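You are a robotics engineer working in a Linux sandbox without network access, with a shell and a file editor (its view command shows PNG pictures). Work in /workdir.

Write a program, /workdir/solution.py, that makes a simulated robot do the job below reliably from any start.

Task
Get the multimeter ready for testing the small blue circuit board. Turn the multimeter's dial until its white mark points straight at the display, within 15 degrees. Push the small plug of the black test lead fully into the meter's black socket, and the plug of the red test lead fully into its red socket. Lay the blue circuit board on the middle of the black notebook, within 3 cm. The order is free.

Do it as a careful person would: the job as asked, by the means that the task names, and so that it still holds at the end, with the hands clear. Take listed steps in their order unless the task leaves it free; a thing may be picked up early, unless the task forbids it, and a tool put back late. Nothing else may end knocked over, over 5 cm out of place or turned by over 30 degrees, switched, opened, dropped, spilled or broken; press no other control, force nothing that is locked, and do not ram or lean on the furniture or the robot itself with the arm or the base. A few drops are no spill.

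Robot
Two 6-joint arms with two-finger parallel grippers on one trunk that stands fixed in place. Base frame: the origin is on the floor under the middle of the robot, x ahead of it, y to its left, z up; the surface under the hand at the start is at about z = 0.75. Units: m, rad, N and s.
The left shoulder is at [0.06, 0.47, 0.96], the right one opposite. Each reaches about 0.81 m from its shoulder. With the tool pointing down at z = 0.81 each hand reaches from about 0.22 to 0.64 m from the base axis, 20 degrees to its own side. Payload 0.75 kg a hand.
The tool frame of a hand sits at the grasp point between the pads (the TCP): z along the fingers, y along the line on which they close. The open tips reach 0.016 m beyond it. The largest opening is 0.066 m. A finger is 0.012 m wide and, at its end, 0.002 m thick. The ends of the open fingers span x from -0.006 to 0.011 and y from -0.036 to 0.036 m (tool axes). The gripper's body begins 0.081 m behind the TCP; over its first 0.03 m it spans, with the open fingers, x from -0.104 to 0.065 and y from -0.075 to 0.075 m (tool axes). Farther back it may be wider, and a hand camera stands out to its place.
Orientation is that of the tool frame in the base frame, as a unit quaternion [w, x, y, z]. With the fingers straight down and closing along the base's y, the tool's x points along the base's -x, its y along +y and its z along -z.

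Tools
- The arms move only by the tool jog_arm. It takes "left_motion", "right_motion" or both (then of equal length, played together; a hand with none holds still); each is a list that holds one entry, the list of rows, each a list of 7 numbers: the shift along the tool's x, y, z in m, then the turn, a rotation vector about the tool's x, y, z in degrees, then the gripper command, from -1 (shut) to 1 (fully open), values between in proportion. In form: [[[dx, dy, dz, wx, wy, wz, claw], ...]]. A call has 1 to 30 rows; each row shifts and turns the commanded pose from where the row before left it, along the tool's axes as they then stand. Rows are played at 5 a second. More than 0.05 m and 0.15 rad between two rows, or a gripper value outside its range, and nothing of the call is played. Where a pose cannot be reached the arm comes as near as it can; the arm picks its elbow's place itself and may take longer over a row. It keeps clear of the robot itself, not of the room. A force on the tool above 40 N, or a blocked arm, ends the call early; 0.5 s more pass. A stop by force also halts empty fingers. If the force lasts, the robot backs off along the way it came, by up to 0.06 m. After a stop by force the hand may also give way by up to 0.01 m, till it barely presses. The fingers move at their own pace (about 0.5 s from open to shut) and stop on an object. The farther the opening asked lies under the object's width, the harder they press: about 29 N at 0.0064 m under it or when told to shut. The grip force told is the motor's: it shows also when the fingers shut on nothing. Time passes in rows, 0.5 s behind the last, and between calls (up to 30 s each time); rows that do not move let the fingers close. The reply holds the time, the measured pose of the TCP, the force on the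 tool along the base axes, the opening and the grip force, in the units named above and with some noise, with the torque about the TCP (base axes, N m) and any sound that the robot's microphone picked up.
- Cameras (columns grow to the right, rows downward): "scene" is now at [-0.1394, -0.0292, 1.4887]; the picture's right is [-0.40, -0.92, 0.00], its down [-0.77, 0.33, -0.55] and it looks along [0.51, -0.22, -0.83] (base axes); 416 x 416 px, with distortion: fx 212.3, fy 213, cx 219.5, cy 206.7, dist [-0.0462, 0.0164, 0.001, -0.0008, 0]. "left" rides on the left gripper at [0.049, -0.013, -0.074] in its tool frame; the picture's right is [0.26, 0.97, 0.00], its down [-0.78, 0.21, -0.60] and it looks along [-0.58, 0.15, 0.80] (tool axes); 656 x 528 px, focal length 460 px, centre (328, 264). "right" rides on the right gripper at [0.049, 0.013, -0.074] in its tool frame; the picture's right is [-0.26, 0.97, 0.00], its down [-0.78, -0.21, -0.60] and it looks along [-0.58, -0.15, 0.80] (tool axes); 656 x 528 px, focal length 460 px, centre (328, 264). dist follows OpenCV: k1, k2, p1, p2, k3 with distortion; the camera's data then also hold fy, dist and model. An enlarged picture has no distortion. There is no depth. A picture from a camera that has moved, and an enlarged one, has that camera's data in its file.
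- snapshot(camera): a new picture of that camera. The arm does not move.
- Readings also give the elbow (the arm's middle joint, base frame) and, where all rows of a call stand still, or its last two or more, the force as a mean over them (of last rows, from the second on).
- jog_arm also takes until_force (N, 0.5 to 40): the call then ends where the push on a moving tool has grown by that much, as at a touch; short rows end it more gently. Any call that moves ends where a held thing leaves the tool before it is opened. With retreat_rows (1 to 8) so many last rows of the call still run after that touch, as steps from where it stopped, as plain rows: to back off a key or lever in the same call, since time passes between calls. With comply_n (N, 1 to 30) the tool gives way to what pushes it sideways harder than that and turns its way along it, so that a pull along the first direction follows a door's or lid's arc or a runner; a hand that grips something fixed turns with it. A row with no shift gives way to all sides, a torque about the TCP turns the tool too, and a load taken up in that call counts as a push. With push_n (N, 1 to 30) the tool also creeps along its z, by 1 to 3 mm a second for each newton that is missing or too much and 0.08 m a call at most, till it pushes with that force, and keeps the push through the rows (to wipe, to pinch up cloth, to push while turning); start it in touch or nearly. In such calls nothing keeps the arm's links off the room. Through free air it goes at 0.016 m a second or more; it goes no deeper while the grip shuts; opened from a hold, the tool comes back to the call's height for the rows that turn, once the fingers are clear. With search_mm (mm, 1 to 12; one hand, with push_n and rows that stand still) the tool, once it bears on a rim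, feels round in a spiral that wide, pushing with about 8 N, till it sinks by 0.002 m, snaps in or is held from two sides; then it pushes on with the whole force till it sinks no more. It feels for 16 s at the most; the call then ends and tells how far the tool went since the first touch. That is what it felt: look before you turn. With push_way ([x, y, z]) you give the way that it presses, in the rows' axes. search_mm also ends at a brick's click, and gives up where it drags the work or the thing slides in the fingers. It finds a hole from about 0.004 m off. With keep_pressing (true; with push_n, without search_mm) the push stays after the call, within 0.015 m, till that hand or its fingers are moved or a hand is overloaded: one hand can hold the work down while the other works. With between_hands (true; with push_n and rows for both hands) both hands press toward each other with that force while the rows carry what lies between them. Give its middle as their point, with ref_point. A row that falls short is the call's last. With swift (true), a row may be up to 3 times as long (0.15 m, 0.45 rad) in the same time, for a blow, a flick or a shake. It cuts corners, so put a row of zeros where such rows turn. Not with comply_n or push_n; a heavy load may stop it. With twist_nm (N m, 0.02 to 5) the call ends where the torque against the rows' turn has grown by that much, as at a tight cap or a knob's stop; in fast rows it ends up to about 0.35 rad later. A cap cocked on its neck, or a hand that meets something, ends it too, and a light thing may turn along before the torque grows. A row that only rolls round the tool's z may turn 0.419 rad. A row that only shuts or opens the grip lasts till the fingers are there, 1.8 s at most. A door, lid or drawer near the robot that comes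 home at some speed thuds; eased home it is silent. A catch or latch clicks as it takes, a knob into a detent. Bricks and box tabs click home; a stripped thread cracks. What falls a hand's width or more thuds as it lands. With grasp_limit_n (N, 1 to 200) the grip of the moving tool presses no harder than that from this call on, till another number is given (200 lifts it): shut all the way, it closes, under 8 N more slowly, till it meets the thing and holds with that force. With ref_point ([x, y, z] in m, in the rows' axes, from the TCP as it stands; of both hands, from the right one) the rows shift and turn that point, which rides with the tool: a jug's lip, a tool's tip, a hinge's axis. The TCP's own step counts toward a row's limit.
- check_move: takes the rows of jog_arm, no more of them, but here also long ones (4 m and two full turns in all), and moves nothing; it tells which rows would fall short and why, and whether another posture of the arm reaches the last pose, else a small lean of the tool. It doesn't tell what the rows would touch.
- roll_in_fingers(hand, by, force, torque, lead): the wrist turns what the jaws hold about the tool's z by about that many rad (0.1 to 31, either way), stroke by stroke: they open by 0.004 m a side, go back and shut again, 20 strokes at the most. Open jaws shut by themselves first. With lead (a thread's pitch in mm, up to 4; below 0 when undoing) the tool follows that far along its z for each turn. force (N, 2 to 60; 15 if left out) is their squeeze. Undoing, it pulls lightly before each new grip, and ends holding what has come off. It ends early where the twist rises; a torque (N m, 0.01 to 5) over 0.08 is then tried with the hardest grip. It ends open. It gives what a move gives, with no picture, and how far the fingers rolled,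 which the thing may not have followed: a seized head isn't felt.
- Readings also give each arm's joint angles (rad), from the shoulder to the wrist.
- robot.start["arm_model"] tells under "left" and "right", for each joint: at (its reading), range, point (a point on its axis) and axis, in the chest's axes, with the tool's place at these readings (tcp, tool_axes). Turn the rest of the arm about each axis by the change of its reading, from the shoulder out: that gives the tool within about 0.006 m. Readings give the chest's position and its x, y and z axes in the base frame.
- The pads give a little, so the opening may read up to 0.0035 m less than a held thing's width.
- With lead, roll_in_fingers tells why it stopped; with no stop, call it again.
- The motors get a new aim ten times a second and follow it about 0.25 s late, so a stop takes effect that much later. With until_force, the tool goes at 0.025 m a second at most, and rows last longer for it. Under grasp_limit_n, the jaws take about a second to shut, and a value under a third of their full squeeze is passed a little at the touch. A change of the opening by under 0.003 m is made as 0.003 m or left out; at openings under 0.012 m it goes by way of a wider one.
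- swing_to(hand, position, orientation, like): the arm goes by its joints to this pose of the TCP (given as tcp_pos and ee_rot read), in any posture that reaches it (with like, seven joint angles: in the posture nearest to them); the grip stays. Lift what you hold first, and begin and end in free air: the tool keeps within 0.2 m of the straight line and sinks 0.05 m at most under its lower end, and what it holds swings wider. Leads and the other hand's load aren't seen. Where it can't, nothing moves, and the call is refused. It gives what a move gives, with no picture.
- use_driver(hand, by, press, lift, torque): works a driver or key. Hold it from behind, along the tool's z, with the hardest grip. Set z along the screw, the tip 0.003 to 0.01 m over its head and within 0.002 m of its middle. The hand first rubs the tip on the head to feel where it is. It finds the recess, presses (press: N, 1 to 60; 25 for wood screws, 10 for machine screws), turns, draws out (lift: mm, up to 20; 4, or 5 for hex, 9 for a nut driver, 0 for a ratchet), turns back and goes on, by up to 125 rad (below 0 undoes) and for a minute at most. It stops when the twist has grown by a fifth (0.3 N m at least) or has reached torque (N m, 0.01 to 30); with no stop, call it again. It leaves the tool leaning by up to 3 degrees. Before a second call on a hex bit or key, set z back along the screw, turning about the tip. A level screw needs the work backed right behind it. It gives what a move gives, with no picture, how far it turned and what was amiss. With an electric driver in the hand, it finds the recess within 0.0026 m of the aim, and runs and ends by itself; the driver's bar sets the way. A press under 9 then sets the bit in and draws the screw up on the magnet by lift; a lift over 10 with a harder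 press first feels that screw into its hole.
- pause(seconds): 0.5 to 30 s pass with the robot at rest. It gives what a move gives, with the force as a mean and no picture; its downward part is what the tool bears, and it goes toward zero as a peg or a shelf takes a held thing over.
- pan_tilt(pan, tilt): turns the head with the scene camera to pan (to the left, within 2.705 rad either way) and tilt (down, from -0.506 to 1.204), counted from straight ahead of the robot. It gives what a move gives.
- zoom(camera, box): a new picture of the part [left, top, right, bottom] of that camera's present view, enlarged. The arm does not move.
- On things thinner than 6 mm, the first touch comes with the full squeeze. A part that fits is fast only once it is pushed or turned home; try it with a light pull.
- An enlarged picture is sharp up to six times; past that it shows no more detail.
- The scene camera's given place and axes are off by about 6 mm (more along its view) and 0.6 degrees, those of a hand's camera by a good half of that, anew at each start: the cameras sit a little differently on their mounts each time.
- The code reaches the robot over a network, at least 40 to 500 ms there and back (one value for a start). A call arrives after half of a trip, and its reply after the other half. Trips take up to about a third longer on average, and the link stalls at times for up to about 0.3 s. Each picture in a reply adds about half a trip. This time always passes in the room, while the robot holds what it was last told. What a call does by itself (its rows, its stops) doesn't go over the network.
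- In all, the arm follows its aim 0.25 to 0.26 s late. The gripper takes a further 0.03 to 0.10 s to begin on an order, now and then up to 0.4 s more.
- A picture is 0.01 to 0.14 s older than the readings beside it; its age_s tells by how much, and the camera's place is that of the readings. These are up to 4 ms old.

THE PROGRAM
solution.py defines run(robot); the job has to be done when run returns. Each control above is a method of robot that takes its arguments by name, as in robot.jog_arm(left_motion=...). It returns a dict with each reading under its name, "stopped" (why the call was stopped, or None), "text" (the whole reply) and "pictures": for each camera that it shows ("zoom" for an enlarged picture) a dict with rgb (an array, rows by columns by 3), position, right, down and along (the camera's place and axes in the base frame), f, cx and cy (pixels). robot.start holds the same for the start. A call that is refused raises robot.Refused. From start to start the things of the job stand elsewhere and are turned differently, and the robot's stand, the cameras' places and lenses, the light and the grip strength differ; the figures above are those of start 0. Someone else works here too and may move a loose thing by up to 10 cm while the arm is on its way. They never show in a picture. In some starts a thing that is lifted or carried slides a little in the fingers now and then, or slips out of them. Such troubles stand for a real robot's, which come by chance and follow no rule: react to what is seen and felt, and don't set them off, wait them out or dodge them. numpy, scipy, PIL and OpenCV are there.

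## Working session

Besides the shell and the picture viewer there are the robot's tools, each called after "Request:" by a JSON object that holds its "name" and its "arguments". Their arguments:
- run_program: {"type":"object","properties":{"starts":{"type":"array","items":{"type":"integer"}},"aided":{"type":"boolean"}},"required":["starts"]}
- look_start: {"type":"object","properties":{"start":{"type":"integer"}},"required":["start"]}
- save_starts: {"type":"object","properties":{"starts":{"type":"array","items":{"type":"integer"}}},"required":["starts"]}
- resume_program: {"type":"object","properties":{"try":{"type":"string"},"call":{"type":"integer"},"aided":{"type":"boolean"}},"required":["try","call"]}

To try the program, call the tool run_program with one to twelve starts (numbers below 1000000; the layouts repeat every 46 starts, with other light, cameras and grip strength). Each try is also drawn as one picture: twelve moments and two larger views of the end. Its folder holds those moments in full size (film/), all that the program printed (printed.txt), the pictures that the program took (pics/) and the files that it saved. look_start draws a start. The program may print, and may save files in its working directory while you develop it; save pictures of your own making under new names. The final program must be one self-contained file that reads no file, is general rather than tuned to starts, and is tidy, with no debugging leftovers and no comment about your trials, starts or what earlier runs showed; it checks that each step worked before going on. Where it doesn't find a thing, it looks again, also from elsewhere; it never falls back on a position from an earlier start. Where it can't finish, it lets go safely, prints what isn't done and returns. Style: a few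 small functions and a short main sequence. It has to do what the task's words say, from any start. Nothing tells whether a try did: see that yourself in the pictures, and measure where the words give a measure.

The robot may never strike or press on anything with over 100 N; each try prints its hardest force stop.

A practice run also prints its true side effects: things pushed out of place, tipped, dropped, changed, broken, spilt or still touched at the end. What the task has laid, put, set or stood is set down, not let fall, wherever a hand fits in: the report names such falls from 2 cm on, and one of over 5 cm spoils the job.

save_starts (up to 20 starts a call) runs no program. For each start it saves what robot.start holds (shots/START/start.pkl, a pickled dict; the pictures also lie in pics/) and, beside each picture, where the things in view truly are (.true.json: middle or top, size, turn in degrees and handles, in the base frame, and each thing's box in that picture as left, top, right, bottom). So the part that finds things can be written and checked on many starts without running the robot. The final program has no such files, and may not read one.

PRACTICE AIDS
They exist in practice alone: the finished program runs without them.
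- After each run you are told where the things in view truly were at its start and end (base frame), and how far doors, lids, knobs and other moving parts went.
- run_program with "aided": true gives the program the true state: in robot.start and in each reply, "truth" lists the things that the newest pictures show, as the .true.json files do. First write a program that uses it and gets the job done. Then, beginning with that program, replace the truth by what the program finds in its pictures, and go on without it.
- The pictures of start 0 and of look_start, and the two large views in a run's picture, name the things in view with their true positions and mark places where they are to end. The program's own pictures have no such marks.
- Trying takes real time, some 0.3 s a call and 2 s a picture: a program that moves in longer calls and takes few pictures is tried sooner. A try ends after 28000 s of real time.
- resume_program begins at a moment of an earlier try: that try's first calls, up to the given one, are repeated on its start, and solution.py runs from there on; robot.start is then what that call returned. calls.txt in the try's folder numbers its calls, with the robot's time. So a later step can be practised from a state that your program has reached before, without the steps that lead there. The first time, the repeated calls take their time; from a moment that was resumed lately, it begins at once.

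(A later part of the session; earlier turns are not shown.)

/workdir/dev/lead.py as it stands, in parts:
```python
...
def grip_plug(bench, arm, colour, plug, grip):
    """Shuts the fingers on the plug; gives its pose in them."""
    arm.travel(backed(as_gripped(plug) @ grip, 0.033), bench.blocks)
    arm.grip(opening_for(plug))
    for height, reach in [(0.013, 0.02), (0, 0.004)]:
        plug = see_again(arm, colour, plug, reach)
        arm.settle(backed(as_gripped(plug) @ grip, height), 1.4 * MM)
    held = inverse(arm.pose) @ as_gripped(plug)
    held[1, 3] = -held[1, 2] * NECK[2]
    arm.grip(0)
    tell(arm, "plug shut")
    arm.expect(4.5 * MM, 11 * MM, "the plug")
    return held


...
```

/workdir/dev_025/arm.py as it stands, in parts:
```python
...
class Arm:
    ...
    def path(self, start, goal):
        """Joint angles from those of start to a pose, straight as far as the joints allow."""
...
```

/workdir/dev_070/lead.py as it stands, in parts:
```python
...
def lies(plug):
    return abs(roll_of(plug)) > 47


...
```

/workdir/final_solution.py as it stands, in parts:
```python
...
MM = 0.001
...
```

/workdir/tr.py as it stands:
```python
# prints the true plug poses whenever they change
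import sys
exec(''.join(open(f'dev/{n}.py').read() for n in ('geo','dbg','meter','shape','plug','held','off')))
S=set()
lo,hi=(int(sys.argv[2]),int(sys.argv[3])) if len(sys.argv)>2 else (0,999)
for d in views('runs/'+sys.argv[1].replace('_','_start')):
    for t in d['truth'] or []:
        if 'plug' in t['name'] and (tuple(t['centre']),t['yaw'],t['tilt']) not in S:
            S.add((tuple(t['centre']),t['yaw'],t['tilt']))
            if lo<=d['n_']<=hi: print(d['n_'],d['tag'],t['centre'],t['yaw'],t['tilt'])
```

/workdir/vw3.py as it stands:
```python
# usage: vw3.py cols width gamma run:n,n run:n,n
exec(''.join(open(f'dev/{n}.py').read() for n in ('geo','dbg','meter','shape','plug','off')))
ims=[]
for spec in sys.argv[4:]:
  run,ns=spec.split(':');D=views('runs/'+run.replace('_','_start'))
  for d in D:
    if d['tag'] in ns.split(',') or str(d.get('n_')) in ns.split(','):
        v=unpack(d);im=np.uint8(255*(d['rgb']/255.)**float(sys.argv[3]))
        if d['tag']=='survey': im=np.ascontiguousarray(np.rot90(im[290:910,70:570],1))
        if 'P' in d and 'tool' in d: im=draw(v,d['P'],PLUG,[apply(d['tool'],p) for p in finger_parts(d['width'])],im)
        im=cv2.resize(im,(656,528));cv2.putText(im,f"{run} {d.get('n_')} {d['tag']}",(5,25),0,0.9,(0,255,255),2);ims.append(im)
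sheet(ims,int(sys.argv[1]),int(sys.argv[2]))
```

```bash
cd /workdir && sed -n 330,342p runs/077_start170/log.txt | cut -c1-200; sed -n 544,575p runs/077_start170/log.txt | cut -c1-200; python3 tr.py 077_start170 2>/dev/null | head -50; grep -n "keep" runs/077_start170/log.txt | sed -n 48,66p | tr '\n' ' '
```

```text
  travel right 0.81 [ 250. -320. 1000.] yaw -135.0 z [ 0.  0. -1.]
  travel right 0.81 [ 393.5 -121.3  799.9] yaw 152.9 z [ 0.185 -0.095 -0.978]
see plug black 1.52 [ 418.  -120.3  756.4] yaw 152.5 z [-0.462 -0.881  0.096] -85
keep 74 plug
   glide [-0.1  0.1 -0.2] [ -2.3   7.    1.1  -1.2  -9.4 -11.9]
see plug black 2.0 [ 416.5 -119.5  757.4] yaw 152.0 z [-0.466 -0.881  0.085] -85
keep 75 plug
   glide [ 0.2 -0.5 -0.2] [ -2.6   7.3   0.1   1.8 -10.1  -6.6]
plug shut None [ 398.8 -122.4  769.8] yaw 152.5 z [ 0.183 -0.097 -0.978] [-4.2 -2.4  4.6] [-0.42, 0.19, -0.05] 0.0 25.0 []
TROUBLE the plug is not in the fingers 
   glide [ 1.1 -0.1  0.4] [  4.7 -28.4   5.2   0.4  -1.6  -5. ]
  travel right 0.81 [ 250. -320. 1000.] yaw -135.0 z [ 0.  0. -1.]
keep 76 survey
keep 114 plug
   glide [ 0.1 -2.1 -0.9] [  0.5  10.6  -8.9   2.9  -3.8 -12.2]
   nudge [-0.1  2.1  0.9] [0.5 0.1 1. ] [  1.  -29.6  -3.9   2.  -10.1  -6.4]
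see plug black 1.85 [ 418.3 -119.3  756.7] yaw 150.8 z [-0.486 -0.874  0.015] -89
keep 115 plug
   glide [ 1.9  1.5 -1.1] [-3.7  6.6 -3.9  4.7  0.6 -7.1]
   nudge [-1.9 -1.5  1.1] [ 1.2 -0.   2.5] [ -1.4 -25.7  -3.5   3.7  -0.8  -7. ]
   nudge [-1.2  0.  -2.5] [-0.4 -0.7 -1.5] [-1.9  7.1 -2.9  5.1 -2.4 -5.6]
plug shut None [ 400.  -122.4  767.9] yaw 150.5 z [ 0.173 -0.102 -0.98 ] [-6.  -8.6  2. ] [0.31, -0.24, 0.05] 0.0059 33.0 []
STOP right [2.7 1.6 1. ] 0.111 stopped in row 4 (right hand): the held thing left the tool; the commanded pose is now the measured one
TROUBLE the right arm was stopped: stopped in row 4 (right hand): the held thing left the tool; the commanded pose is now the measured one 
   glide [1.8 1.4 2.8] [  1.9 -22.9  -7.1   3.2   7.1 -10.7]
  travel right 0.81 [ 250. -320. 1000.] yaw -135.0 z [ 0.  0. -1.]
keep 116 survey
meter 0.59 [365.5  45.5 776. ] yaw 160.0 z [0. 0. 1.] [(array([0.4 , 0.28]), array([0.89, 0.58]))]
  travel right 0.81 [ 408.5 -108.   814. ] yaw -134.4 z [-0.239 -0.244 -0.94 ]
see plug black 0.43 [ 409.2 -127.5  749.9] yaw 45.9 z [-0.009  0.021  1.   ] -1
see plug black 0.51 [ 412.5 -134.3  752.4] yaw 159.7 z [0.164 0.569 0.806] 36
see plug black 1.18 [ 418.7 -124.2  753.9] yaw 147.0 z [-0.544 -0.839 -0.034] -92
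see plug black 1.16 [ 418.6 -124.1  754.6] yaw 147.4 z [-0.536 -0.842 -0.059] -93
keep 117 plug
PLAN hand black right 5.84 flip 12 [360. -60. 815.] yaw 30.0 z [-0.321  0.557  0.766]
  travel right 0.81 [ 250. -320. 1000.] yaw -135.0 z [ 0.  0. -1.]
  travel right 0.81 [ 394.7 -121.8  798.5] yaw 147.0 z [ 0.174 -0.113 -0.978]
see plug black 1.33 [ 418.  -123.3  756.2] yaw 146.1 z [-0.557 -0.83   0.02 ] -89
keep 118 plug
   glide [2.2 0.4 1.7] [-2.1  9.9  1.4  1.2 -6.4 -5.5]
   nudge [-2.2 -0.4 -1.7] [1.5 0.6 1.2] [ 0.1 11.9  2.3  0.5 -2.7 -5.6]
   nudge [-1.5 -0.6 -1.2] [1.3 0.5 0.6] [ 0.1 13.3  1.4  5.7  2.7 -8. ]
   nudge [-1.3 -0.5 -0.6] [-1.3 -1.1 -1. ] [ 0.6 12.1 -1.7  2.8  2.1 -6.1]
   nudge [1.3 1.1 1. ] [0.5 1.1 1.4] [  0.4 -25.5  -1.6   2.    4.5  -3.4]
see plug black 1.8 [ 417.4 -122.9  756.5] yaw 145.7 z [-0.562 -0.827  0.025] -89
208:keep 48 sight 219:keep 49 sight 224:keep 50 held 232:keep 51 stood 234:keep 52 stood 238:keep 53 sight 244:keep 54 swept 246:keep 55 swept 247:keep 56 swept 250:keep 57 plug 254:keep 58 plug 258:keep 59 plug 263:keep 60 held 266:keep 61 held 268:keep 62 sight 272:keep 63 held 274:keep 64 sight 278:keep 65 held 280:keep 66 sight 
```

```bash
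cd /workdir && cat tr.py; ls runs/077_start170 | head -20
```

```text
# prints the true plug poses whenever they change
import sys
exec(''.join(open(f'dev/{n}.py').read() for n in ('geo','dbg','meter','shape','plug','held','off')))
S=set()
lo,hi=(int(sys.argv[2]),int(sys.argv[3])) if len(sys.argv)>2 else (0,999)
for d in views('runs/'+sys.argv[1].replace('_','_start')):
    for t in d['truth'] or []:
        if 'plug' in t['name'] and (tuple(t['centre']),t['yaw'],t['tilt']) not in S:
            S.add((tuple(t['centre']),t['yaw'],t['tilt']))
            if lo<=d['n_']<=hi: print(d['n_'],d['tag'],t['centre'],t['yaw'],t['tilt'])
calls.txt
film
film.png
log.txt
notes.pkl
pics
printed.txt
solution.py
views.pkl
```

```bash
cd /workdir && python3 tr.py 077_170 | cut -c1-100 | head -40; python3 vw3.py 4 470 0.5 077_170:15,16,17,18,70,71,72,75
```

```text
2 sight [0.436, -0.148, 0.757] 33.0 8
3 sight [0.257, 0.061, 0.757] 164.0 1
8 sight [0.257, 0.061, 0.757] 165.0 1
26 held [0.435, -0.147, 0.757] 22.0 9
26 held [0.256, 0.066, 0.782] 164.0 1
27 held [0.435, -0.147, 0.757] 18.0 13
27 held [0.351, 0.054, 0.826] 44.0 4
29 held [0.361, 0.073, 0.797] 44.0 2
31 held [0.362, 0.072, 0.79] 44.0 3
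33 sight [0.362, 0.074, 0.785] 44.0 5
34 held [0.362, 0.074, 0.796] 44.0 5
35 held [0.362, 0.062, 0.808] 15.0 5
36 sight [0.362, 0.062, 0.809] 15.0 5
37 held [0.362, 0.076, 0.798] 14.0 5
38 sight [0.362, 0.076, 0.797] 15.0 5
39 held [0.362, 0.076, 0.793] 14.0 5
40 sight [0.362, 0.076, 0.792] 14.0 5
41 sight [0.36, 0.077, 0.785] 14.0 5
42 held [0.359, 0.077, 0.798] 14.0 5
43 held [0.36, 0.078, 0.809] -15.0 6
44 sight [0.36, 0.079, 0.809] -15.0 6
45 held [0.362, 0.077, 0.799] -15.0 6
47 held [0.363, 0.076, 0.794] -16.0 6
48 sight [0.362, 0.077, 0.794] -17.0 6
49 sight [0.362, 0.08, 0.785] -18.0 6
50 held [0.361, 0.079, 0.798] -17.0 6
51 stood [0.271, 0.004, 0.761] -120.0 6
52 stood [0.269, 0.006, 0.759] -118.0 36
53 sight [0.404, -0.125, 0.756] -14.0 65
59 plug [0.404, -0.125, 0.756] -14.0 66
59 plug [0.269, 0.006, 0.759] -118.0 34
60 held [0.404, -0.125, 0.756] -15.0 66
60 held [0.268, 0.009, 0.778] -120.0 5
61 held [0.363, 0.071, 0.818] 40.0 5
63 held [0.365, 0.07, 0.794] 40.0 4
65 held [0.365, 0.07, 0.791] 40.0 4
66 sight [0.365, 0.071, 0.791] 40.0 4
67 sight [0.363, 0.073, 0.784] 40.0 0
73 plug [0.409, -0.123, 0.755] -27.0 84
77 plug [0.408, -0.123, 0.755] -27.0 87
```

View /workdir/pics/m.png

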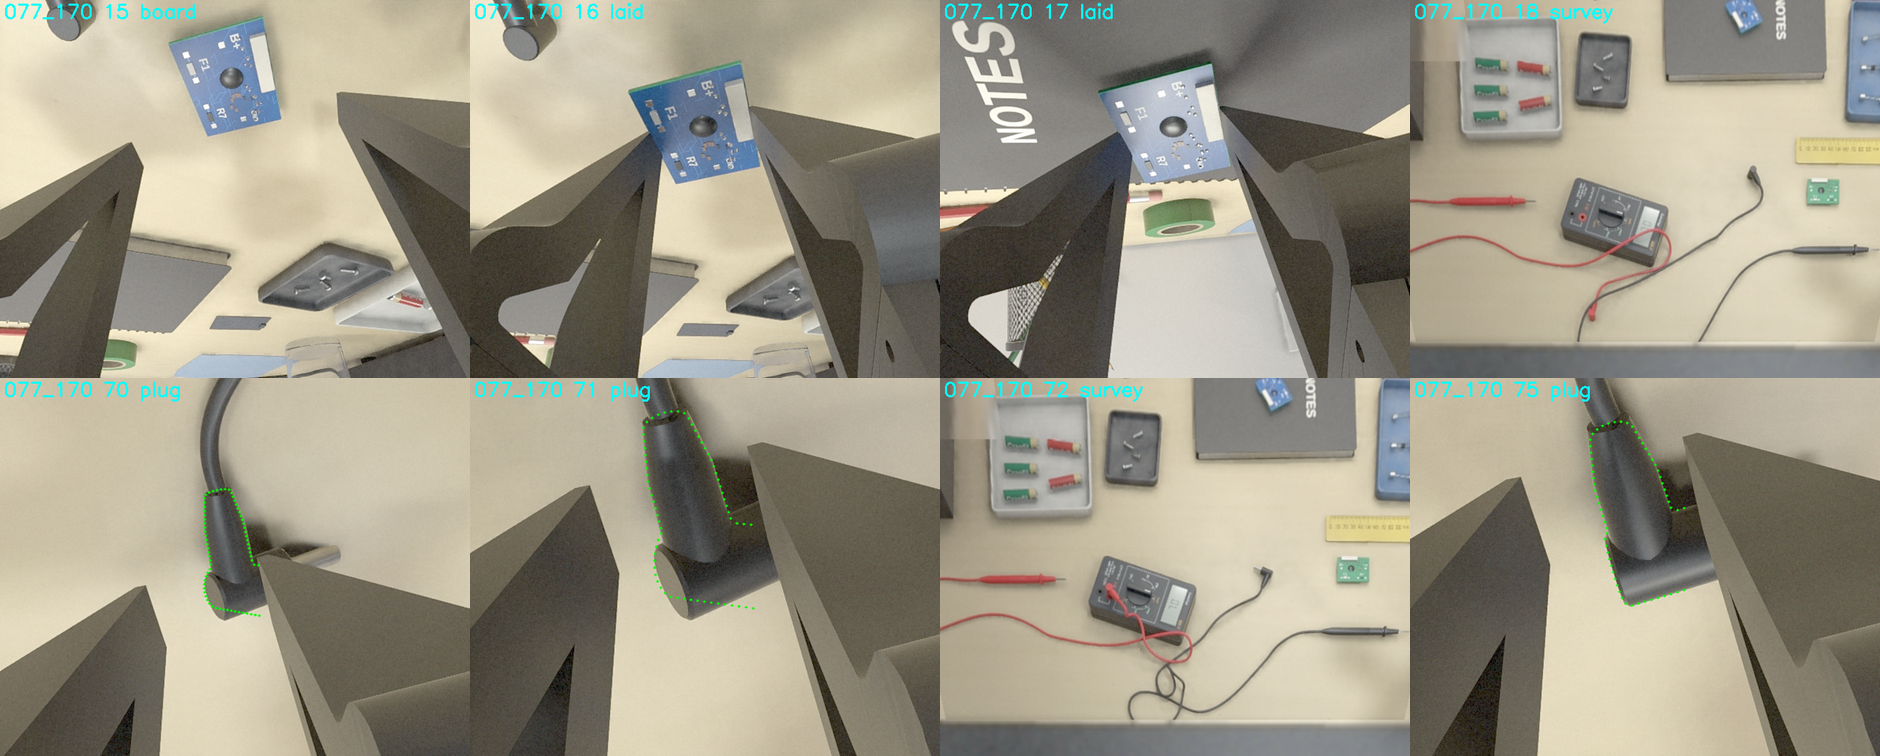

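```bash
cd /workdir && grep -n "^mount\|^offsets" runs/077_start170/log.txt | cut -c1-200; cat state.py; cat dev/e26.py; grep -n "" runs/077_start170/calls.txt | sed -n 270,300p | cut -c1-200
```

```text
8:offsets [ -0.1   0.    3.5   4.4 -17.7   1.5  -6.6   4.4  31.7] [0.2]
12:offsets [  3.9  -2.7   8.3  -0.7 -15.6  21.   -5.4   2.9  44.7] [1.4 0.7]
16:offsets [  1.4  -6.5  15.5   3.4 -18.1  12.4  -4.1   2.5  40.4] [0.9 2.1 2.4]
20:offsets [ 0.3  1.5  0.   5.2 -8.7 10.5 -6.6  4.3 40.6] [1.9 2.8 1.8 1.8]
21:mount left [-0.8 -0.4 -2.3] [0.89 0.89 0.89 0.89 0.89]
22:offsets [ 0.5 10.4 -8.4  4.8 -8.1 20.  -7.7  4.9 49.4] [1.2 2.6 1.6 1.3]
51:offsets [ 13.   -2.   -3.2 -43.9  15.5 -26.5  -1.    2.4  14.8] [0.1]
55:offsets [ 18.   -2.8  -0.2 -74.5  10.3  47.9  -1.3   3.2 -36.7] [1.6 1.4]
59:offsets [ 17.   -3.9   1.1 -66.9  13.7  25.6  -0.9   4.4 -20. ] [1.3 3.2 2. ]
63:offsets [ 13.8  -5.9   5.4 -62.9   8.2  15.1  -0.7   3.7 -12.2] [3.3 1.7 2.7 2.1]
64:mount right [ 1.1  0.6 -9. ] [0.79 0.79 0.79 0.79 0.79]
65:offsets [ 14.5  21.5 -16.4 -63.7   8.1  23.5  -0.9   3.1 -19.3] [0.6 1.7 2.1 2.2]
# usage: state.py run k  -> state at the k-th 'over' note; prints the call to resume from
import sys,pickle,re,numpy as np
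d='runs/'+sys.argv[1].replace('_','_start');k=int(sys.argv[2])
f=open(d+'/notes.pkl','rb');jogs=[];overs=0
while 1:
    n=pickle.load(f)
    if n['tag']=='jog': jogs.append(n)
    if n['tag']=='over':
        overs+=1
        if overs==k: break
L=open(d+'/log.txt').read().split('\n')[:jogs[-1]['line']+8]
st={'arms':{}}
off=None
for l in L:
    if l.startswith('mount'): cur=l.split()[1];st['arms'][cur]={'mount':np.array(re.search(r'\[(.*?)\]',l)[1].split(),float)/1e3,'calibrated':True};want=cur
    if l.startswith('offsets') and 'want' in dir() and want: st['arms'][want]['offsets']=np.array(re.search(r'\[(.*?)\]',l)[1].split(),float)[:6]/1e3;want=None
    if l.startswith('PLAN red') or l.startswith('PLAN black'): st['colour']=l.split()[1]
for j in jogs: st['arms'].setdefault(j['arm'],{}).update(aim=j['aim'],sag=j['sag'])
st.update(arm=jogs[-1]['arm'],meter=n['meter'],place=n['place'],plug=n['plug'],seated={})
f=open(d+'/notes.pkl','rb');o=0
while o<k:
    m=pickle.load(f)
    if m['tag']=='over':
        o+=1;c='red' if m['place'][1,3]>-0.04 else 'black'
        if c!=st['colour']: st['seated'][c]=m['place']
calls=[l.split() for l in open(d+'/calls.txt') if 'jog_arm' in l]
pickle.dump(st,open('/workdir/st.pkl','wb'));print('call',calls[len(jogs)-1],st['colour'],st['arm'],list(st['seated']))


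def run(robot):
    st = pickle.load(open("/workdir/st.pkl", "rb"))
    pictures = {}
    for name in ("left", "right"):
        pictures[name] = robot.snapshot(camera=name)["pictures"][name]
    robot.start["pictures"] = pictures
    bench = Bench(robot)
    for arm in bench.arms:
        arm.__dict__.update(st["arms"][arm.name])
        if arm.name == st["arm"]:
            arm.claw, hand = -1, arm
    bench.meter, bench.seated, bench.in_doubt = st["meter"], st["seated"], False
    held = inverse(hand.pose) @ st["plug"]
    hand.gripped_at = hand.pose
    bench.desk = overhead(robot)
    colour = st["colour"]
    hand.rise(0.02)
    stand_plug(bench, hand, *cheapest(stopovers(bench, hand, colour, hand.pose @ held, inverse(held)), "no room"), held)
    bench.haunts[colour].append(bench.ground(apply(hand.pose, TIP)))
    sweep_socket(bench, hand, colour)
    print('\n'.join(l[:130] for l in LOG if l.startswith(('PLAN','PUSH','STOP','SWEEP','HEARD','  pulled','SEATED','LIFTS','TROUBLE')))[:1200])
270:270 550.3 s jog_arm
271:271 551.8 s jog_arm
272:272 553.5 s jog_arm
273:273 554.9 s jog_arm
274:274 556.6 s jog_arm
275:275 558.3 s jog_arm
276:276 559.9 s jog_arm
277:277 564.2 s jog_arm
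278:278 565.4 s pan_tilt
279:279 565.5 s snapshot
280:280 565.8 s zoom
281:281 566.1 s zoom
282:282 566.4 s zoom
283:283 572.3 s jog_arm
284:284 572.5 s zoom
285:285 600.5 s jog_arm
286:286 604.8 s jog_arm
287:287 606.5 s jog_arm
288:288 606.6 s zoom
289:289 610.7 s jog_arm
290:290 612.1 s jog_arm
291:291 612.3 s zoom
292:292 615.1 s jog_arm
293:293 616.7 s jog_arm
294:294 618.1 s jog_arm
295:295 619.6 s jog_arm
296:296 621.2 s jog_arm
297:297 622.5 s jog_arm
298:298 624.4 s jog_arm
299:299 626.2 s jog_arm
300:300 627.9 s jog_arm
```

```bash
cd /workdir && for f in $(grep -l "PLAN hand" runs/0[5-7]*/log.txt); do echo == $f; grep -A22 "PLAN hand" $f | grep "PLAN hand\|see plug\|plug shut" | awk '/PLAN hand/{n=0} /see plug/{l=$0} /plug shut/{if(n==0){print substr(l,1,80), "|", $0}; n++}' | cut -c1-200 | sed 's/yaw.*z \[[^]]*\] \(-\?[0-9]*\) |/\1 |/' ; done | head -80
```

```text
== runs/060_start12/log.txt
see plug black 1.94 [ 426.2 -157.8  755.1] 60 | plug shut None [ 416.5 -172.6  772.8] yaw -87.2 z [-0.019  0.375 -0.927] [-9.8 -6.7  4.8] [-0.01, 0.33, 0.07] 0.0077 
see plug black 2.03 [ 424.8 -150.7  755.2] 79 | plug shut None [ 415.6 -168.5  771.2] yaw -86.3 z [-0.025  0.37  -0.929] [ 3.3  2.4 -1.6] [0.01, 0.17, -0.03] 0.0 25.
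see plug black 1.73 [ 421.1 -138.8  755.6] 90 | plug shut None [ 412.4 -157.5  769.1] yaw -82.9 z [-0.042  0.372 -0.927] [-7.8 -5.3  4.4] [-0.05, 0.42, 0.11] 0.0059 
== runs/060_start4/log.txt
see plug red 1.06 [448.3  78.9 755.5] -94 | plug shut None [435.6  91.2 767. ] yaw 98.2 z [ 0.036 -0.21  -0.977] [-5.5  5.5  5.1] [-0.08, 0.02, 0.0] 0.006 30.5 []
see plug red 1.26 [448.6  79.6 755.7] -93 | plug shut None [433.1  91.3 767.2] yaw 104.1 z [ 0.048 -0.199 -0.979] [ 0.3 -0.2  4.5] [0.1, 0.21, -0.01] 0.0066 4.5 []
see plug red 1.64 [445.8  80.9 755.4] -89 | plug shut None [431.   93.7 768.6] yaw 104.7 z [ 0.099 -0.36  -0.928] [-3.2  4.5  5. ] [0.1, 0.35, -0.07] 0.006 30.9 []
== runs/061_start12/log.txt
== runs/061_start4/log.txt
== runs/065_start101/log.txt
== runs/065_start103/log.txt
see plug black 1.01 [ 289.8 -165.6  762. ] -16 | plug shut None [ 287.  -151.4  765.3] yaw 94.2 z [ 0.026 -0.2   -0.979] [-5.9 -2.2 18.8] [-0.5, 0.46, -0.12] 0.0076 3
see plug black 0.91 [384.9 105.2 781.5] 91 | plug shut None [408.5 103.1 790.7] yaw -156.4 z [-0.36  -0.156 -0.92 ] [ 1.6 -0.7  6.1] [0.23, 0.16, -0.09] 0.0 25.7 []
== runs/072_start108/log.txt
see plug red 1.91 [370.5  25.1 752.9] -51 | plug shut None [363.6  46.  772.1] yaw 81.5 z [-0.058 -0.372 -0.926] [ 1.6 -1.6  4.5] [0.21, 0.24, -0.15] 0.0 20.7 []
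see plug red 1.68 [375.6  21.2 757.9] -106 | plug shut None [368.7  38.6 767.5] yaw 74.1 z [-0.058 -0.2   -0.978] [-7.5 10.   5.2] [0.14, 0.06, -0.08] 0.006 25.8 []
see plug red 1.9 [370.5  91.2 753.8] -52 | plug shut None [385.4  97.8 773.6] yaw -6.6 z [-0.209  0.021 -0.978] [-3.3  3.6  4.7] [0.08, 0.17, 0.01] 0.0 20.5 []
see plug red 2.09 [366.4  86.4 754.4] -67 | plug shut None [384.1  90.9 772.7] yaw -17.2 z [-0.194  0.055 -0.979] [-0.6  0.   3.8] [0.0, -0.11, 0.02] 0.0 20.0 []
see plug red 2.07 [365.7  84.6 754.1] -66 | plug shut None [382.8  91.7 771. ] yaw -13.2 z [-0.203  0.048 -0.978] [ 5.8 -5.8  5.6] [0.24, 0.35, -0.01] 0.0 20.3 []
see plug red 1.97 [362.7  86.8 753.7] -53 | plug shut None [380.5  88.9 772.6] yaw -20.5 z [-0.2    0.073 -0.977] [ 3.3 -2.8  3.6] [0.1, -0.05, 0.0] 0.0 20.1 []
see plug red 2.01 [362.1  87.4 755.5] -66 | plug shut None [380.7  89.7 771.6] yaw -25.9 z [-0.189  0.093 -0.978] [-1.1  0.   3.9] [-0.05, -0.12, 0.04] 0.0 20.2 []
see plug red 2.04 [362.1  87.4 755.6] -68 | plug shut None [381.2  90.  773.8] yaw -26.7 z [-0.184  0.097 -0.978] [ 5.8 -7.3 -6.6] [-0.27, -0.16, 0.02] 0.0 20.3 []
see plug red 2.1 [362.3  87.3 755.8] -68 | plug shut None [381.1  89.3 772.4] yaw -26.7 z [-0.186  0.091 -0.978] [ 6.3 -5.9 -7.2] [-0.27, -0.14, 0.05] 0.0 19.7 []
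see plug red 2.04 [361.7  88.  756.3] -71 | plug shut None [379.9  89.1 773.2] yaw -29.3 z [-0.182  0.107 -0.977] [-2.2  2.3  4.5] [0.08, -0.04, -0.03] 0.0 20.4 []
see plug red 2.05 [362.   88.  756.2] -71 | plug shut None [380.5  89.1 772.8] yaw -29.2 z [-0.179  0.095 -0.979] [-2.8  3.2  3.9] [0.03, -0.06, -0.04] 0.0 20.6 []
see plug red 2.06 [361.6  88.1 755.8] -71 | plug shut None [380.7  90.1 770.2] yaw -29.3 z [-0.181  0.103 -0.978] [ 2.5 -1.9  5. ] [0.26, 0.33, 0.05] 0.0 18.2 []
see plug red 1.97 [361.7  88.6 756.9] -81 | plug shut None [379.8  91.1 769.2] yaw -29.9 z [-0.179  0.104 -0.978] [-2.6  3.8  3.6] [-0.05, 0.01, 0.09] 0.0 18.2 []
== runs/075_start147/log.txt
== runs/077_start161/log.txt
== runs/077_start170/log.txt
see plug black 1.28 [ 411.2 -121.3  762.4] -1 | plug shut None [ 396.5 -124.8  773.4] yaw 165.1 z [ 0.205 -0.039 -0.978] [ 7.   8.4 -4.7] [-0.37, 0.2, -0.05] 0.0 25.
see plug black 2.0 [ 416.5 -119.5  757.4] -85 | plug shut None [ 398.8 -122.4  769.8] yaw 152.5 z [ 0.183 -0.097 -0.978] [-4.2 -2.4  4.6] [-0.42, 0.19, -0.05] 0.0 25
see plug black 2.02 [ 416.4 -119.8  757.9] -8 | plug shut None [ 398.1 -122.6  769.1] yaw 152.5 z [ 0.181 -0.099 -0.978] [ -8.8 -10.1   3. ] [0.28, -0.24, 0.07] 0.0 
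see plug black 1.95 [ 416.5 -120.   758. ] -8 | plug shut None [ 398.2 -122.4  769.2] yaw 152.4 z [ 0.184 -0.099 -0.978] [-0.5  1.6  5.1] [-0.28, 0.19, -0.06] 0.0 23
see plug black 1.88 [ 416.7 -120.4  756.6] -8 | plug shut None [ 399.4 -123.4  770.3] yaw 151.8 z [ 0.183 -0.098 -0.978] [-3.3 -4.3  3.4] [0.06, -0.06, 0.03] 0.0 25.
see plug black 1.81 [ 416.8 -120.5  756.5] -8 | plug shut None [ 399.8 -123.5  769.5] yaw 151.5 z [ 0.183 -0.098 -0.978] [ -9.7 -13.    2.5] [0.32, -0.29, 0.12] 0.0 
see plug black 1.77 [ 416.5 -120.1  757. ] -9 | plug shut None [ 398.2 -123.2  769.2] yaw 151.8 z [ 0.182 -0.098 -0.978] [2.9 3.9 4. ] [-0.34, 0.25, -0.1] 0.0 25.8 [
see plug black 1.88 [ 418.2 -119.   756.8] -8 | plug shut None [ 400.9 -120.7  770.9] yaw 150.8 z [ 0.183 -0.1   -0.978] [ -8.6 -10.    4.1] [0.18, -0.23, 0.04] 0.0 
see plug black 1.82 [ 418.2 -119.2  756.4] -8 | plug shut None [ 401.1 -121.9  769.1] yaw 151.3 z [ 0.182 -0.105 -0.978] [-7.5 -8.6  3.2] [0.16, -0.17, 0.05] 0.0 26.
see plug black 1.88 [ 418.4 -119.3  756.7] -8 | plug shut None [ 401.1 -121.1  769. ] yaw 151.1 z [ 0.185 -0.097 -0.978] [-3.1 -4.3  2.1] [0.35, -0.27, 0.11] 0.0 25.
see plug black 1.85 [ 418.3 -119.3  756.7] -8 | plug shut None [ 400.  -122.4  767.9] yaw 150.5 z [ 0.173 -0.102 -0.98 ] [-6.  -8.6  2. ] [0.31, -0.24, 0.05] 0.0059 
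see plug black 1.8 [ 417.4 -122.9  756.5] -89 | plug shut None [ 400.  -123.   770.9] yaw 145.8 z [ 0.174 -0.111 -0.979] [10.5 11.9 -5.6] [-0.32, 0.3, -0.09] 0.0 23.
see plug black 1.81 [ 417.9 -121.9  755.9] -8 | plug shut None [ 399.3 -123.2  767.5] yaw 146.3 z [ 0.175 -0.116 -0.978] [-5.6 -6.8  4. ] [0.41, -0.15, -0.03] 0.0059
```

```bash
cd /workdir && sed -n 55,190p dev/board.py; grep -h "^mount" runs/07[3-7]*/log.txt | sed 's/[][]/ /g' | awk '{print $5}' | sort -n | tr '\n' ' '
```

```text
def course(points):
    """A frame amid some points of a lead, with x along them."""
    along = np.linalg.svd(points - points.mean(0), full_matrices=False)[2][0]
    return level(points.mean(0), np.degrees(np.arctan2(along[1], along[0])))


def pinch(place, yaw, tilt):
    """The tool's pose with the lowest corner of the fingertips at the height of a place."""
    return frame(place + 5 * MM * np.sin(np.radians(abs(tilt))) * UP) @ downward(yaw, tilt) @ frame(-TIP)


def board_grips(bench, arm, board, leads):
    """Costs, poses and openings for taking the board by two edges, and their room from the leads."""
    for quarter, skew, tilt, along in product(range(4), (0, 18, -18, 33, -33), (15, 0, 28, 38), (0, -0.011, 0.011)):
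        side, width = turn("z", 90 * quarter) @ frame([along, 0, 0]) @ turn("z", skew), (0.032, 0.042)[quarter % 2]
        pose, slant = board @ pinch(side[:3, 3], heading(side), tilt), np.radians(abs(skew))
        opening = width / np.cos(slant) + 0.01 * np.tan(slant) + 0.012
        if opening > OPENING or (skew and along) or gap(apply(pose, finger_edges(opening)), bench.blocks[1:]) < 2 * MM:
            continue
        if arm.reaches(pose, bench.blocks) and arm.reaches(raised(pose, 0.03), bench.blocks):
            room = min((gap(lead, [(side, np.array([0, opening / 2, 0]))]) for lead in leads), default=1)
            outward = abs(wrap(heading(board @ side) - arm.bearing(board[:3, 3])))
            cost = 3 * max(1 - room / 0.012, 0) + abs(tilt - 15) / 50 + outward / 400 + 15 * abs(along) + slant
            yield cost + arm.strain(pose), pose, opening, room


def lead_grips(bench, arm, board, lead):
    """Costs and poses for pinching a lead just beside the board."""
    for spot, flip, tilt in product(lead[abs(beyond_board(lead) - 0.016) < 5 * MM][::4], (0, 180), (10, 25)):
        near = lead[norm(lead - spot) < 7 * MM]
        piece = course(near)
        pose = board @ pinch(piece[:3, 3], heading(piece) + flip, tilt)
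        fingers = apply(pose, finger_edges(LEAD_OPENING))
        room = min(gap(fingers, bench.blocks[1:]), gap(fingers, [(board, BOARD[0].max(0) + 6 * MM * UP)]))
        thin = np.all(np.ptp(apply(inverse(piece), near)[:, :2], axis=0) * [-1, 1] < [-8 * MM, 5 * MM])
        if thin and room > 3 * MM and arm.reaches(pose, bench.blocks) and arm.reaches(raised(pose, 0.03), bench.blocks):
            yield beyond_board(spot) / 0.02 + max(1 - room / 0.008, 0) + tilt / 100 + arm.strain(pose), pose


def lead_places(bench, arm, board, lead, pose):
    """Costs and poses for laying the pinched lead down where it runs well past the board."""
    chord = course(lead[beyond_board(lead) < beyond_board(lead).min() + 0.02])
    sockets = apply(bench.meter, SOCKETS["black"])
    for place in bench.free_places(0.012):
        shift = (place - apply(pose, TIP)) * [1, 1, 0]
        aside = apply(inverse(frame(shift) @ board @ chord) @ board, BOARD[0])[:, 1]
        way = np.linspace(0, shift, 5)[:, None] + apply(pose, finger_edges(LEAD_OPENING))
        if max(aside.min(), -aside.max()) > 0.025 and norm(shift) < 0.1 and gap(way, bench.blocks[1:]) > 3 * MM:
            if arm.reaches(frame(shift) @ pose, bench.blocks):
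                pull = norm(place - sockets) - norm(place - shift - sockets)
                yield norm(shift) + 2 * max(pull, 0) * bool(bench.seated), frame(shift) @ pose


def board_places(bench, arm, target, held):
    """Costs and poses for laying the held board down at a target, or a little short of it."""
    for tilt, aside, short in product(range(12, 41, 4), (0, -25, 25), (0, 8 * MM)):
        place = apply(level(target, arm.bearing(target)), [-short, 0, 0])
        pose = pinch(place, arm.bearing(target) + aside, tilt)
        pose = frame((place - apply(pose, held[:3, 3])) * [1, 1, 0]) @ pose
        if arm.reaches(pose, bench.blocks):
            yield tilt / 60 + arm.strain(pose) + 12 * short, pose


def shut_at(arm, pose, opening):
    """Sets the fingertips down at a pose and shuts them."""
    arm.grip(opening)
    arm.settle(raised(pose, 0.01), 1.5 * MM)
    arm.settle(raised(pose, -2 * MM), 2.5 * MM)
    arm.grip(0)


def shift_lead(bench, arm, board, lead):
    """Lifts a lead off the board and lays it aside. Tells whether there was a way to."""
    for _, pose in sorted(lead_grips(bench, arm, board, lead), key=lambda grip: grip[0]):
        for _, place in sorted(lead_places(bench, arm, board, lead, pose), key=lambda option: option[0]):
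            trace("PLAN shift", arm.name, show(pose), show(place))
            arm.travel(raised(pose, 0.03), bench.blocks)
            shut_at(arm, pose, LEAD_OPENING)
            tell(arm, "lead shut"); keep("laid", arm.look())  # dbg
            for goal in (raised(pose, 0.016), raised(place, 0.016), raised(place, 4 * MM)):
                arm.glide(goal)
            keep("laid", arm.look())
            arm.release(LEAD_OPENING)
            return True
    return False


def slide_clear(bench, arm, board, leads, target):
    """Draws the gripped board away from a lead that it could scoop up on its way to the target."""
    spots = np.vstack([np.zeros((0, 3)), *leads])
    ahead = spots[(beyond_board(spots) < 8 * MM) & (spots @ apply(inverse(board), target) > 0)]
    if len(ahead):
        way = board[:3, :3] @ ahead.mean(0)
        clear = frame(2 * MM * UP - 0.02 * way / norm(way)) @ arm.pose
        trace("PLAN slide", np.round(way * 1e3), arm.reaches(clear, bench.blocks))
        if arm.reaches(clear, bench.blocks):
            arm.glide(clear)
            keep("laid", arm.look())


def carry_board(bench, arm, board, leads, pose, opening, target):
    """Grips the board at a pose and sets it down at the target."""
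    place, = cheapest(board_places(bench, arm, target, inverse(pose) @ board), "the notebook is out of reach")
    trace("PLAN board", arm.name, round(opening, 3), round(arm.slack(place), 3), show(pose), show(place))
    arm.travel(raised(pose, 0.03), bench.blocks)
    shut_at(arm, frame(see_board(arm, board, 0.008)[0][:3, 3] - board[:3, 3]) @ pose, opening)
    tell(arm, "board shut")
    arm.expect(25 * MM, 55 * MM, "the blue board")
    slide_clear(bench, arm, board, leads, target)
    arm.rise(0.02)
    keep("laid", arm.look())
    arm.travel(arm.pose_at(arm.lifted(arm.solve(place), place[2, 3] + 0.022)), bench.blocks, 0.6)
    arm.settle(raised(place, -2 * MM), 3 * MM)
    tell(arm, "board laid")
    keep("laid", arm.look())
    arm.release(opening)


def lay_board(bench, may_wait=False):
    """True where the blue board is seen on the notebook's middle; else lays it there, or first
    takes a lead off it. A board that may wait is left alone while a lead is in the way."""
    guess, middle = find_board(bench)
    if norm((middle - guess[:3, 3])[:2]) < 0.02:
        return True
    arm = min(bench.arms, key=lambda arm: max(norm([middle, guess[:3, 3]] - arm.shoulder)))
    board, view = see_board(bench.face(guess[:3, 3], 0.17, arms=[arm]), guess, 0.025)
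    leads = leads_round(view, board, arm.fingers)
    pose, opening, room = cheapest(board_grips(bench, arm, board, leads), "the blue board is out of reach")
    tangled = leads and (room < 5 * MM or beyond_board(leads[0]).min() < -4 * MM)
    trace("PLAN leads", len(leads), round(room, 3), bool(tangled), leads and round(beyond_board(leads[0]).min(), 4))
    if tangled and may_wait:
        return True
    if not (tangled and bench.tries < 4 and shift_lead(bench, arm, board, leads[0])):
        carry_board(bench, arm, board, leads, pose, opening, middle + (board - guess)[:3, 3])
    return False
-10. -9.5 -9.4 -9. -8.7 -8.5 -8.1 -7.4 -7.4 -7.2 -7.2 -6.7 -6.7 -6.7 -6.6 -6.5 -6.4 -6.3 -6.2 -6.1 -6.1 -6. -5.8 -5.7 -5.7 -5.6 -5.6 -5.6 -5.3 -5.3 -5.2 -5. -4.9 -4.9 -4.9 -4.8 -4.7 -4.4 -4.3 -4.2 -4.1 -4. -3.9 -3.8 -3.7 -3.7 -3.6 -3.5 -3.4 -3.4 -3.2 -3.2 -3.1 -3.1 -3.1 -3. -2.7 -2.7 -2.7 -2.4 -2.4 -2.3 -2.3 -2.2 -2. -2. -1.8 -1.8 -1.8 -1.7 -1.7 -1.6 -1.5 -1.4 -1.3 -1.3 -0.9 -0.9 -0.8 -0.5 -0.5 -0.5 -0.4 -0.3 -0.1 0.2 0.3 0.4 0.6 0.9 1.1 1.5 1.5 1.5 1.6 1.6 1.9 2.3 2.3 2.4 2.5 2.5 2.6 2.6 2.7 4.3 4.7 4.8 4.8 5. 6. 
```

```bash
cd /workdir && cat > /tmp/ed2.py <<'EOF'
import sys; sys.path.insert(0,'/workdir'); from ed import *
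p='/workdir/dev/lead.py'
sub(p,'''    """Shuts the fingers on the plug; gives its pose in them."""
''','''    """Shuts the fingers on the plug, right down on the desk if it lies; gives its pose in them."""
''')
sub(p,'''    for height, reach in [(0.013, 0.02), (0, 0.004)]:
''','''    for height, reach in [(0.013, 0.02), (-(2.5 + bench.tries / 2) * MM * lies(plug), 0.004)]:
''')
EOF
python3 /tmp/ed2.py; grep -n "PLAN\|TROUBLE\|PUSH\|SWEEP\|STOP\|plug shut\|see plug\|SEATED\|guess\|keep.*\(plug\|survey\)" runs/077_start54/log.txt | cut -c1-130 | head -120; python3 tr.py 077_54 | head
```

```text
3:keep 1 survey
43:keep 9 survey
49:PLAN leads 2 0.019 False -0.004
50:PLAN board left 0.044 0.034 [289.8 -29.5 767.5] yaw 60.0 z [-0.129 -0.224 -0.966] [569.6  13.3 780.3] yaw 138.1 z [ 0.479 -0.42
58:PLAN slide [13. 17.  0.] True
72:keep 15 survey
75:keep 16 survey
76:guess 0.74 [262.2  83.3 750. ] yaw 160.0 z [0. 0. 1.]
78:see plug red 0.57 [252.7  85.6 750.7] yaw 156.5 z [-0.028 -0.014  1.   ] -1
79:see plug red 0.57 [252.9  85.4 750.6] yaw 156.5 z [-0.04  -0.006  0.999] -1
80:see plug red 0.33 [248.1  99.1 753.6] yaw -39.9 z [-0.567 -0.758  0.323] 71
81:see plug red 0.5 [252.5  80.3 765.3] yaw 154.4 z [-0.07   0.447 -0.892] 158
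82:keep 17 plug
83:guess 0.62 [409.7 267.3 750. ] yaw -100.0 z [0. 0. 1.]
85:see plug red 0.53 [397.7 279.5 749.6] yaw 86.3 z [-0.244  0.011  0.97 ] -14
86:see plug red 0.52 [402.7 279.  752.5] yaw 100.6 z [-0.597 -0.003  0.802] -36
87:see plug red 0.35 [407.5 278.9 757. ] yaw 91.0 z [-0.972 -0.    -0.235] -104
88:see plug red 0.62 [391.8 270.6 763.7] yaw -88.4 z [ 0.575  0.178 -0.798] -145
89:keep 18 plug
90:guess 0.54 [409.  325.2 750. ] yaw 100.0 z [0. 0. 1.]
92:guess 0.68 [253.8  87.2 750. ] yaw 160.0 z [0. 0. 1.]
93:guess 0.38 [207.4  99.9 750. ] yaw 0.0 z [0. 0. 1.]
94:guess 0.34 [205.1  19.7 750. ] yaw -80.0 z [0. 0. 1.]
96:guess 0.65 [252.7  86.9 750. ] yaw 160.0 z [0. 0. 1.]
97:guess 0.46 [197.6 160.9 750. ] yaw 160.0 z [0. 0. 1.]
98:guess 0.4 [195.3 144.3 750. ] yaw -80.0 z [0. 0. 1.]
100:guess 0.66 [254.4  86.6 750. ] yaw 160.0 z [0. 0. 1.]
101:guess 0.51 [394.3 281.2 750. ] yaw -100.0 z [0. 0. 1.]
102:guess 0.48 [391.9 302.9 750. ] yaw 100.0 z [0. 0. 1.]
104:guess 0.56 [395.  278.7 750. ] yaw -100.0 z [0. 0. 1.]
106:see plug red 0.52 [395.2 279.  749.4] yaw 79.7 z [-0.13   0.096  0.987] -8
107:see plug red 0.49 [399.2 279.8 749.7] yaw 88.7 z [-0.379  0.032  0.925] -22
108:see plug red 0.34 [408.  297.1 754.3] yaw 91.5 z [-1.    -0.027 -0.01 ] -91
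109:see plug red 0.58 [392.3 311.  765.1] yaw -82.9 z [ 0.335  0.021 -0.942] -160
110:keep 19 plug
111:guess 0.45 [393.3 305.8 750. ] yaw -100.0 z [0. 0. 1.]
112:guess 0.37 [190.6 343.2 750. ] yaw 80.0 z [0. 0. 1.]
133:guess 0.75 [248.9  82.5 750. ] yaw 160.0 z [0. 0. 1.]
136:see plug red 0.72 [251.6  83.3 751. ] yaw 156.4 z [ 0.008 -0.013  1.   ] -1
137:see plug red 0.59 [248.9  76.2 753.5] yaw 155.3 z [0.313 0.626 0.714] 44
138:see plug red 0.45 [250.1  75.4 752.7] yaw 153.9 z [0.279 0.754 0.595] 53
139:see plug red 0.79 [246.9  82.2 764. ] yaw 148.6 z [ 0.541  0.212 -0.814] 152
140:keep 24 plug
141:guess 0.5 [201.2 312.3 750. ] yaw 180.0 z [0. 0. 1.]
142:guess 0.39 [199.   74.6 750. ] yaw -80.0 z [0. 0. 1.]
145:guess 0.78 [248.8  82.5 750. ] yaw 160.0 z [0. 0. 1.]
146:guess 0.49 [ 193. -154.  750.] yaw 80.0 z [0. 0. 1.]
147:guess 0.45 [ 196.4 -106.8  750. ] yaw -100.0 z [0. 0. 1.]
149:guess 0.71 [248.   82.2 750. ] yaw -100.0 z [0. 0. 1.]
150:guess 0.48 [ 194.7 -187.7  750. ] yaw 100.0 z [0. 0. 1.]
151:guess 0.42 [ 192.8 -145.4  750. ] yaw 80.0 z [0. 0. 1.]
153:guess 0.48 [ 191.  -238.6  750. ] yaw -80.0 z [0. 0. 1.]
154:guess 0.42 [ 191.  -258.5  750. ] yaw 80.0 z [0. 0. 1.]
155:guess 0.35 [403.4 109.3 750. ] yaw -140.0 z [0. 0. 1.]
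156:TROUBLE the red plug was not found 
158:keep 25 survey
160:keep 26 survey
161:guess 0.72 [387.1  -9.  750. ] yaw 0.0 z [0. 0. 1.]
163:see plug black 1.52 [387.3 -10.  752.7] yaw -170.4 z [-0.195 -0.101  0.976] -4
164:keep 27 plug
166:see plug black 1.8 [387.  -11.5 752. ] yaw -169.8 z [-0.203 -0.09   0.975] -3
167:keep 28 plug
168:PLAN black 1.2 left flip 0 tilt 12 swing -60
171:see plug black 1.67 [396.4  -1.1 752.5] yaw -168.0 z [-0.204 -0.12   0.972] -4
172:keep 29 plug
175:see plug black 2.11 [396.5  -1.1 751.8] yaw -167.9 z [-0.204 -0.12   0.972] -4
176:keep 30 plug
179:plug shut None [391.3  -2.4 775. ] yaw 12.1 z [ 0.012  0.007 -1.   ] [-4.7  8.8  0.5] [-0.31, -0.31, -0.06] 0.0077 33.1 []
208:PUSH left 0.108 18 True
217:SEATED black 1.41 [-0.2  0.1  0.2  0.1 -0.1  1.6]
220:keep 40 survey
221:guess 0.74 [261.5  83.3 750. ] yaw 160.0 z [0. 0. 1.]
223:see plug red 0.64 [252.8  85.  751.5] yaw 156.5 z [-0.029 -0.019  0.999] -2
224:see plug red 0.63 [253.2  84.8 751.9] yaw 156.5 z [-0.06  -0.007  0.998] -2
225:see plug red 0.3 [236.   79.2 752.4] yaw -19.8 z [0.28  0.827 0.488] -61
226:see plug red 0.53 [256.2  89.1 762.6] yaw 156.7 z [-0.4   -0.381 -0.833] -149
227:keep 41 plug
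228:guess 0.63 [409.  267.3 750. ] yaw -100.0 z [0. 0. 1.]
230:see plug red 0.55 [394.  280.5 749.5] yaw 82.5 z [ 0.137 -0.11   0.984] 9
231:see plug red 0.55 [397.  273.7 750.8] yaw 85.8 z [-0.058  0.316  0.947] -5
232:see plug red 0.39 [396.7 290.4 756. ] yaw 1.9 z [ 0.036 -0.992 -0.119] 97
233:see plug red 0.57 [394.7 272.4 765.7] yaw -91.7 z [ 0.314  0.09  -0.945] -162
234:keep 42 plug
235:guess 0.54 [409.  325.9 750. ] yaw 100.0 z [0. 0. 1.]
237:guess 0.74 [252.   86.2 750. ] yaw 160.0 z [0. 0. 1.]
238:guess 0.49 [196.6  82.6 750. ] yaw -80.0 z [0. 0. 1.]
239:guess 0.48 [232.9  93.4 750. ] yaw -20.0 z [0. 0. 1.]
241:guess 0.7 [252.7  86.2 750. ] yaw 160.0 z [0. 0. 1.]
242:guess 0.51 [233.5  93.1 750. ] yaw -20.0 z [0. 0. 1.]
243:guess 0.39 [199.4 160.1 750. ] yaw 100.0 z [0. 0. 1.]
245:guess 0.66 [254.1  86.9 750. ] yaw 160.0 z [0. 0. 1.]
246:guess 0.5 [396.  281.5 750. ] yaw -100.0 z [0. 0. 1.]
247:guess 0.48 [397.1 297.3 750. ] yaw 120.0 z [0. 0. 1.]
249:guess 0.59 [396.7 277.3 750. ] yaw -100.0 z [0. 0. 1.]
250:guess 0.49 [395.3 286.9 750. ] yaw 100.0 z [0. 0. 1.]
251:guess 0.36 [194.7 352.2 750. ] yaw 80.0 z [0. 0. 1.]
254:guess 0.76 [248.8  81.6 750. ] yaw 160.0 z [0. 0. 1.]
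257:see plug red 0.73 [253.4  85.5 751.8] yaw 156.9 z [-0.069 -0.025  0.997] -3
258:see plug red 0.74 [253.3  85.6 751.3] yaw 156.9 z [-0.057 -0.036  0.998] -3
259:see plug red 0.33 [235.   80.2 752.5] yaw -19.5 z [0.368 0.78  0.506] -59
260:see plug red 0.5 [255.8  89.3 765.1] yaw 157.0 z [-0.278 -0.364 -0.889] -154
261:keep 43 plug
262:guess 0.64 [197.7 351.9 750. ] yaw -100.0 z [0. 0. 1.]
264:see plug red 0.28 [193.9 375.8 749.6] yaw 85.3 z [-0.122  0.124  0.985] -8
265:see plug red 0.32 [193.7 375.  751.4] yaw 82.7 z [-0.124  0.381  0.916] -10
266:see plug red 0.25 [183.  380.6 753.1] yaw -84.2 z [0.985 0.105 0.136] -82
267:see plug red 0.29 [188.8 367.3 764.6] yaw 102.8 z [-0.536 -0.177 -0.825] -146
268:keep 44 plug
269:guess 0.62 [197.8 350.9 750. ] yaw -100.0 z [0. 0. 1.]
272:guess 0.76 [248.5  81.9 750. ] yaw 160.0 z [0. 0. 1.]
273:guess 0.41 [195.7 -25.2 750. ] yaw -80.0 z [0. 0. 1.]
274:guess 0.36 [ 195.4 -138.1  750. ] yaw 80.0 z [0. 0. 1.]
276:guess 0.37 [ 195.8 -204.7  750. ] yaw 80.0 z [0. 0. 1.]
277:guess 0.35 [ 178.  -205.8  750. ] yaw -100.0 z [0. 0. 1.]
278:guess 0.34 [ 177.2 -219.   750. ] yaw 100.0 z [0. 0. 1.]
280:guess 0.36 [ 195.1 -274.5  750. ] yaw 80.0 z [0. 0. 1.]
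281:guess 0.35 [ 176.6 -271.5  750. ] yaw -100.0 z [0. 0. 1.]
282:guess 0.31 [ 176.6 -284.1  750. ] yaw 100.0 z [0. 0. 1.]
283:TROUBLE the red plug was not found 
285:keep 45 survey
2 sight [0.384, -0.009, 0.757] 13.0 9
3 sight [0.246, 0.084, 0.758] -26.0 0
8 sight [0.384, -0.009, 0.757] 11.0 13
31 held [0.381, -0.005, 0.78] 12.0 12
32 held [0.409, 0.061, 0.806] 109.0 1
34 held [0.401, 0.069, 0.797] 113.0 1
35 sight [0.401, 0.07, 0.797] 113.0 1
36 held [0.402, 0.07, 0.789] 113.0 0
38 sight [0.402, 0.07, 0.784] 113.0 0
38 sight [0.246, 0.084, 0.757] -25.0 0
```

```bash
cd /workdir && python3 vw3.py 4 470 0.7 077_54:16,17,18,19,24,41,43,44; grep -n "see plug\|keep.*plug\|PLAN" runs/077_start54/log.txt | tail -28 | cut -c1-110
```

```text
292:see plug red 0.31 [243.4  74.5 755.1] yaw 132.9 z [0.706 0.635 0.312] 72
293:see plug red 0.47 [252.5  80.8 765.4] yaw 155.2 z [ 0.013  0.357 -0.934] 161
294:keep 47 plug
297:see plug red 0.52 [394.4 278.9 750. ] yaw 82.0 z [-0.038  0.023  0.999] -2
298:see plug red 0.52 [398.5 279.  749.7] yaw 88.1 z [-0.309  0.014  0.951] -18
299:see plug red 0.35 [397.8 287.3 754.8] yaw -5.9 z [-0.097 -0.925  0.368] 68
300:see plug red 0.57 [393.3 295.3 764.5] yaw 88.0 z [ 0.3    0.077 -0.951] 163
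301:keep 48 plug
318:see plug red 0.52 [395.5 278.2 749.8] yaw 78.2 z [-0.134  0.166  0.977] -10
319:see plug red 0.54 [402.5 279.9 752.9] yaw 99.0 z [-0.606  0.053  0.794] -36
320:see plug red 0.33 [408.4 297.1 754.7] yaw 90.7 z [-0.999 -0.015 -0.031] -92
321:see plug red 0.59 [392.8 310.7 764.8] yaw -82.9 z [ 0.339  0.022 -0.941] -160
322:keep 49 plug
330:see plug red 0.73 [251.7  83.6 750.5] yaw 156.6 z [ 0.009 -0.01   1.   ] 0
331:see plug red 0.57 [248.9  76.3 753.3] yaw 156.1 z [0.317 0.671 0.67 ] 48
332:see plug red 0.44 [249.9  75.8 752.7] yaw 154.8 z [0.287 0.758 0.586] 54
333:see plug red 0.82 [246.8  82.4 764.1] yaw 148.8 z [ 0.539  0.22  -0.813] 152
334:keep 50 plug
357:see plug red 0.85 [252.   83.2 750.2] yaw 156.7 z [ 0.013 -0.006  1.   ] 0
358:see plug red 0.53 [251.5  90.1 751. ] yaw 152.3 z [-0.196 -0.592  0.782] -38
359:see plug red 0.49 [249.4  75.4 752.7] yaw 155.7 z [0.309 0.77  0.559] 56
360:see plug red 0.84 [247.   81.6 767.3] yaw 150.0 z [ 0.502  0.184 -0.845] 156
361:keep 53 plug
362:PLAN red 0.32 left flip 0 tilt 2 swing 0
364:see plug red 0.96 [255.9  84.4 751.1] yaw 156.4 z [-0.015 -0.012  1.   ] -1
365:keep 54 plug
368:see plug red 1.26 [255.7  84.6 750.9] yaw 156.5 z [-0.013 -0.009  1.   ] -1
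369:keep 55 plug
```

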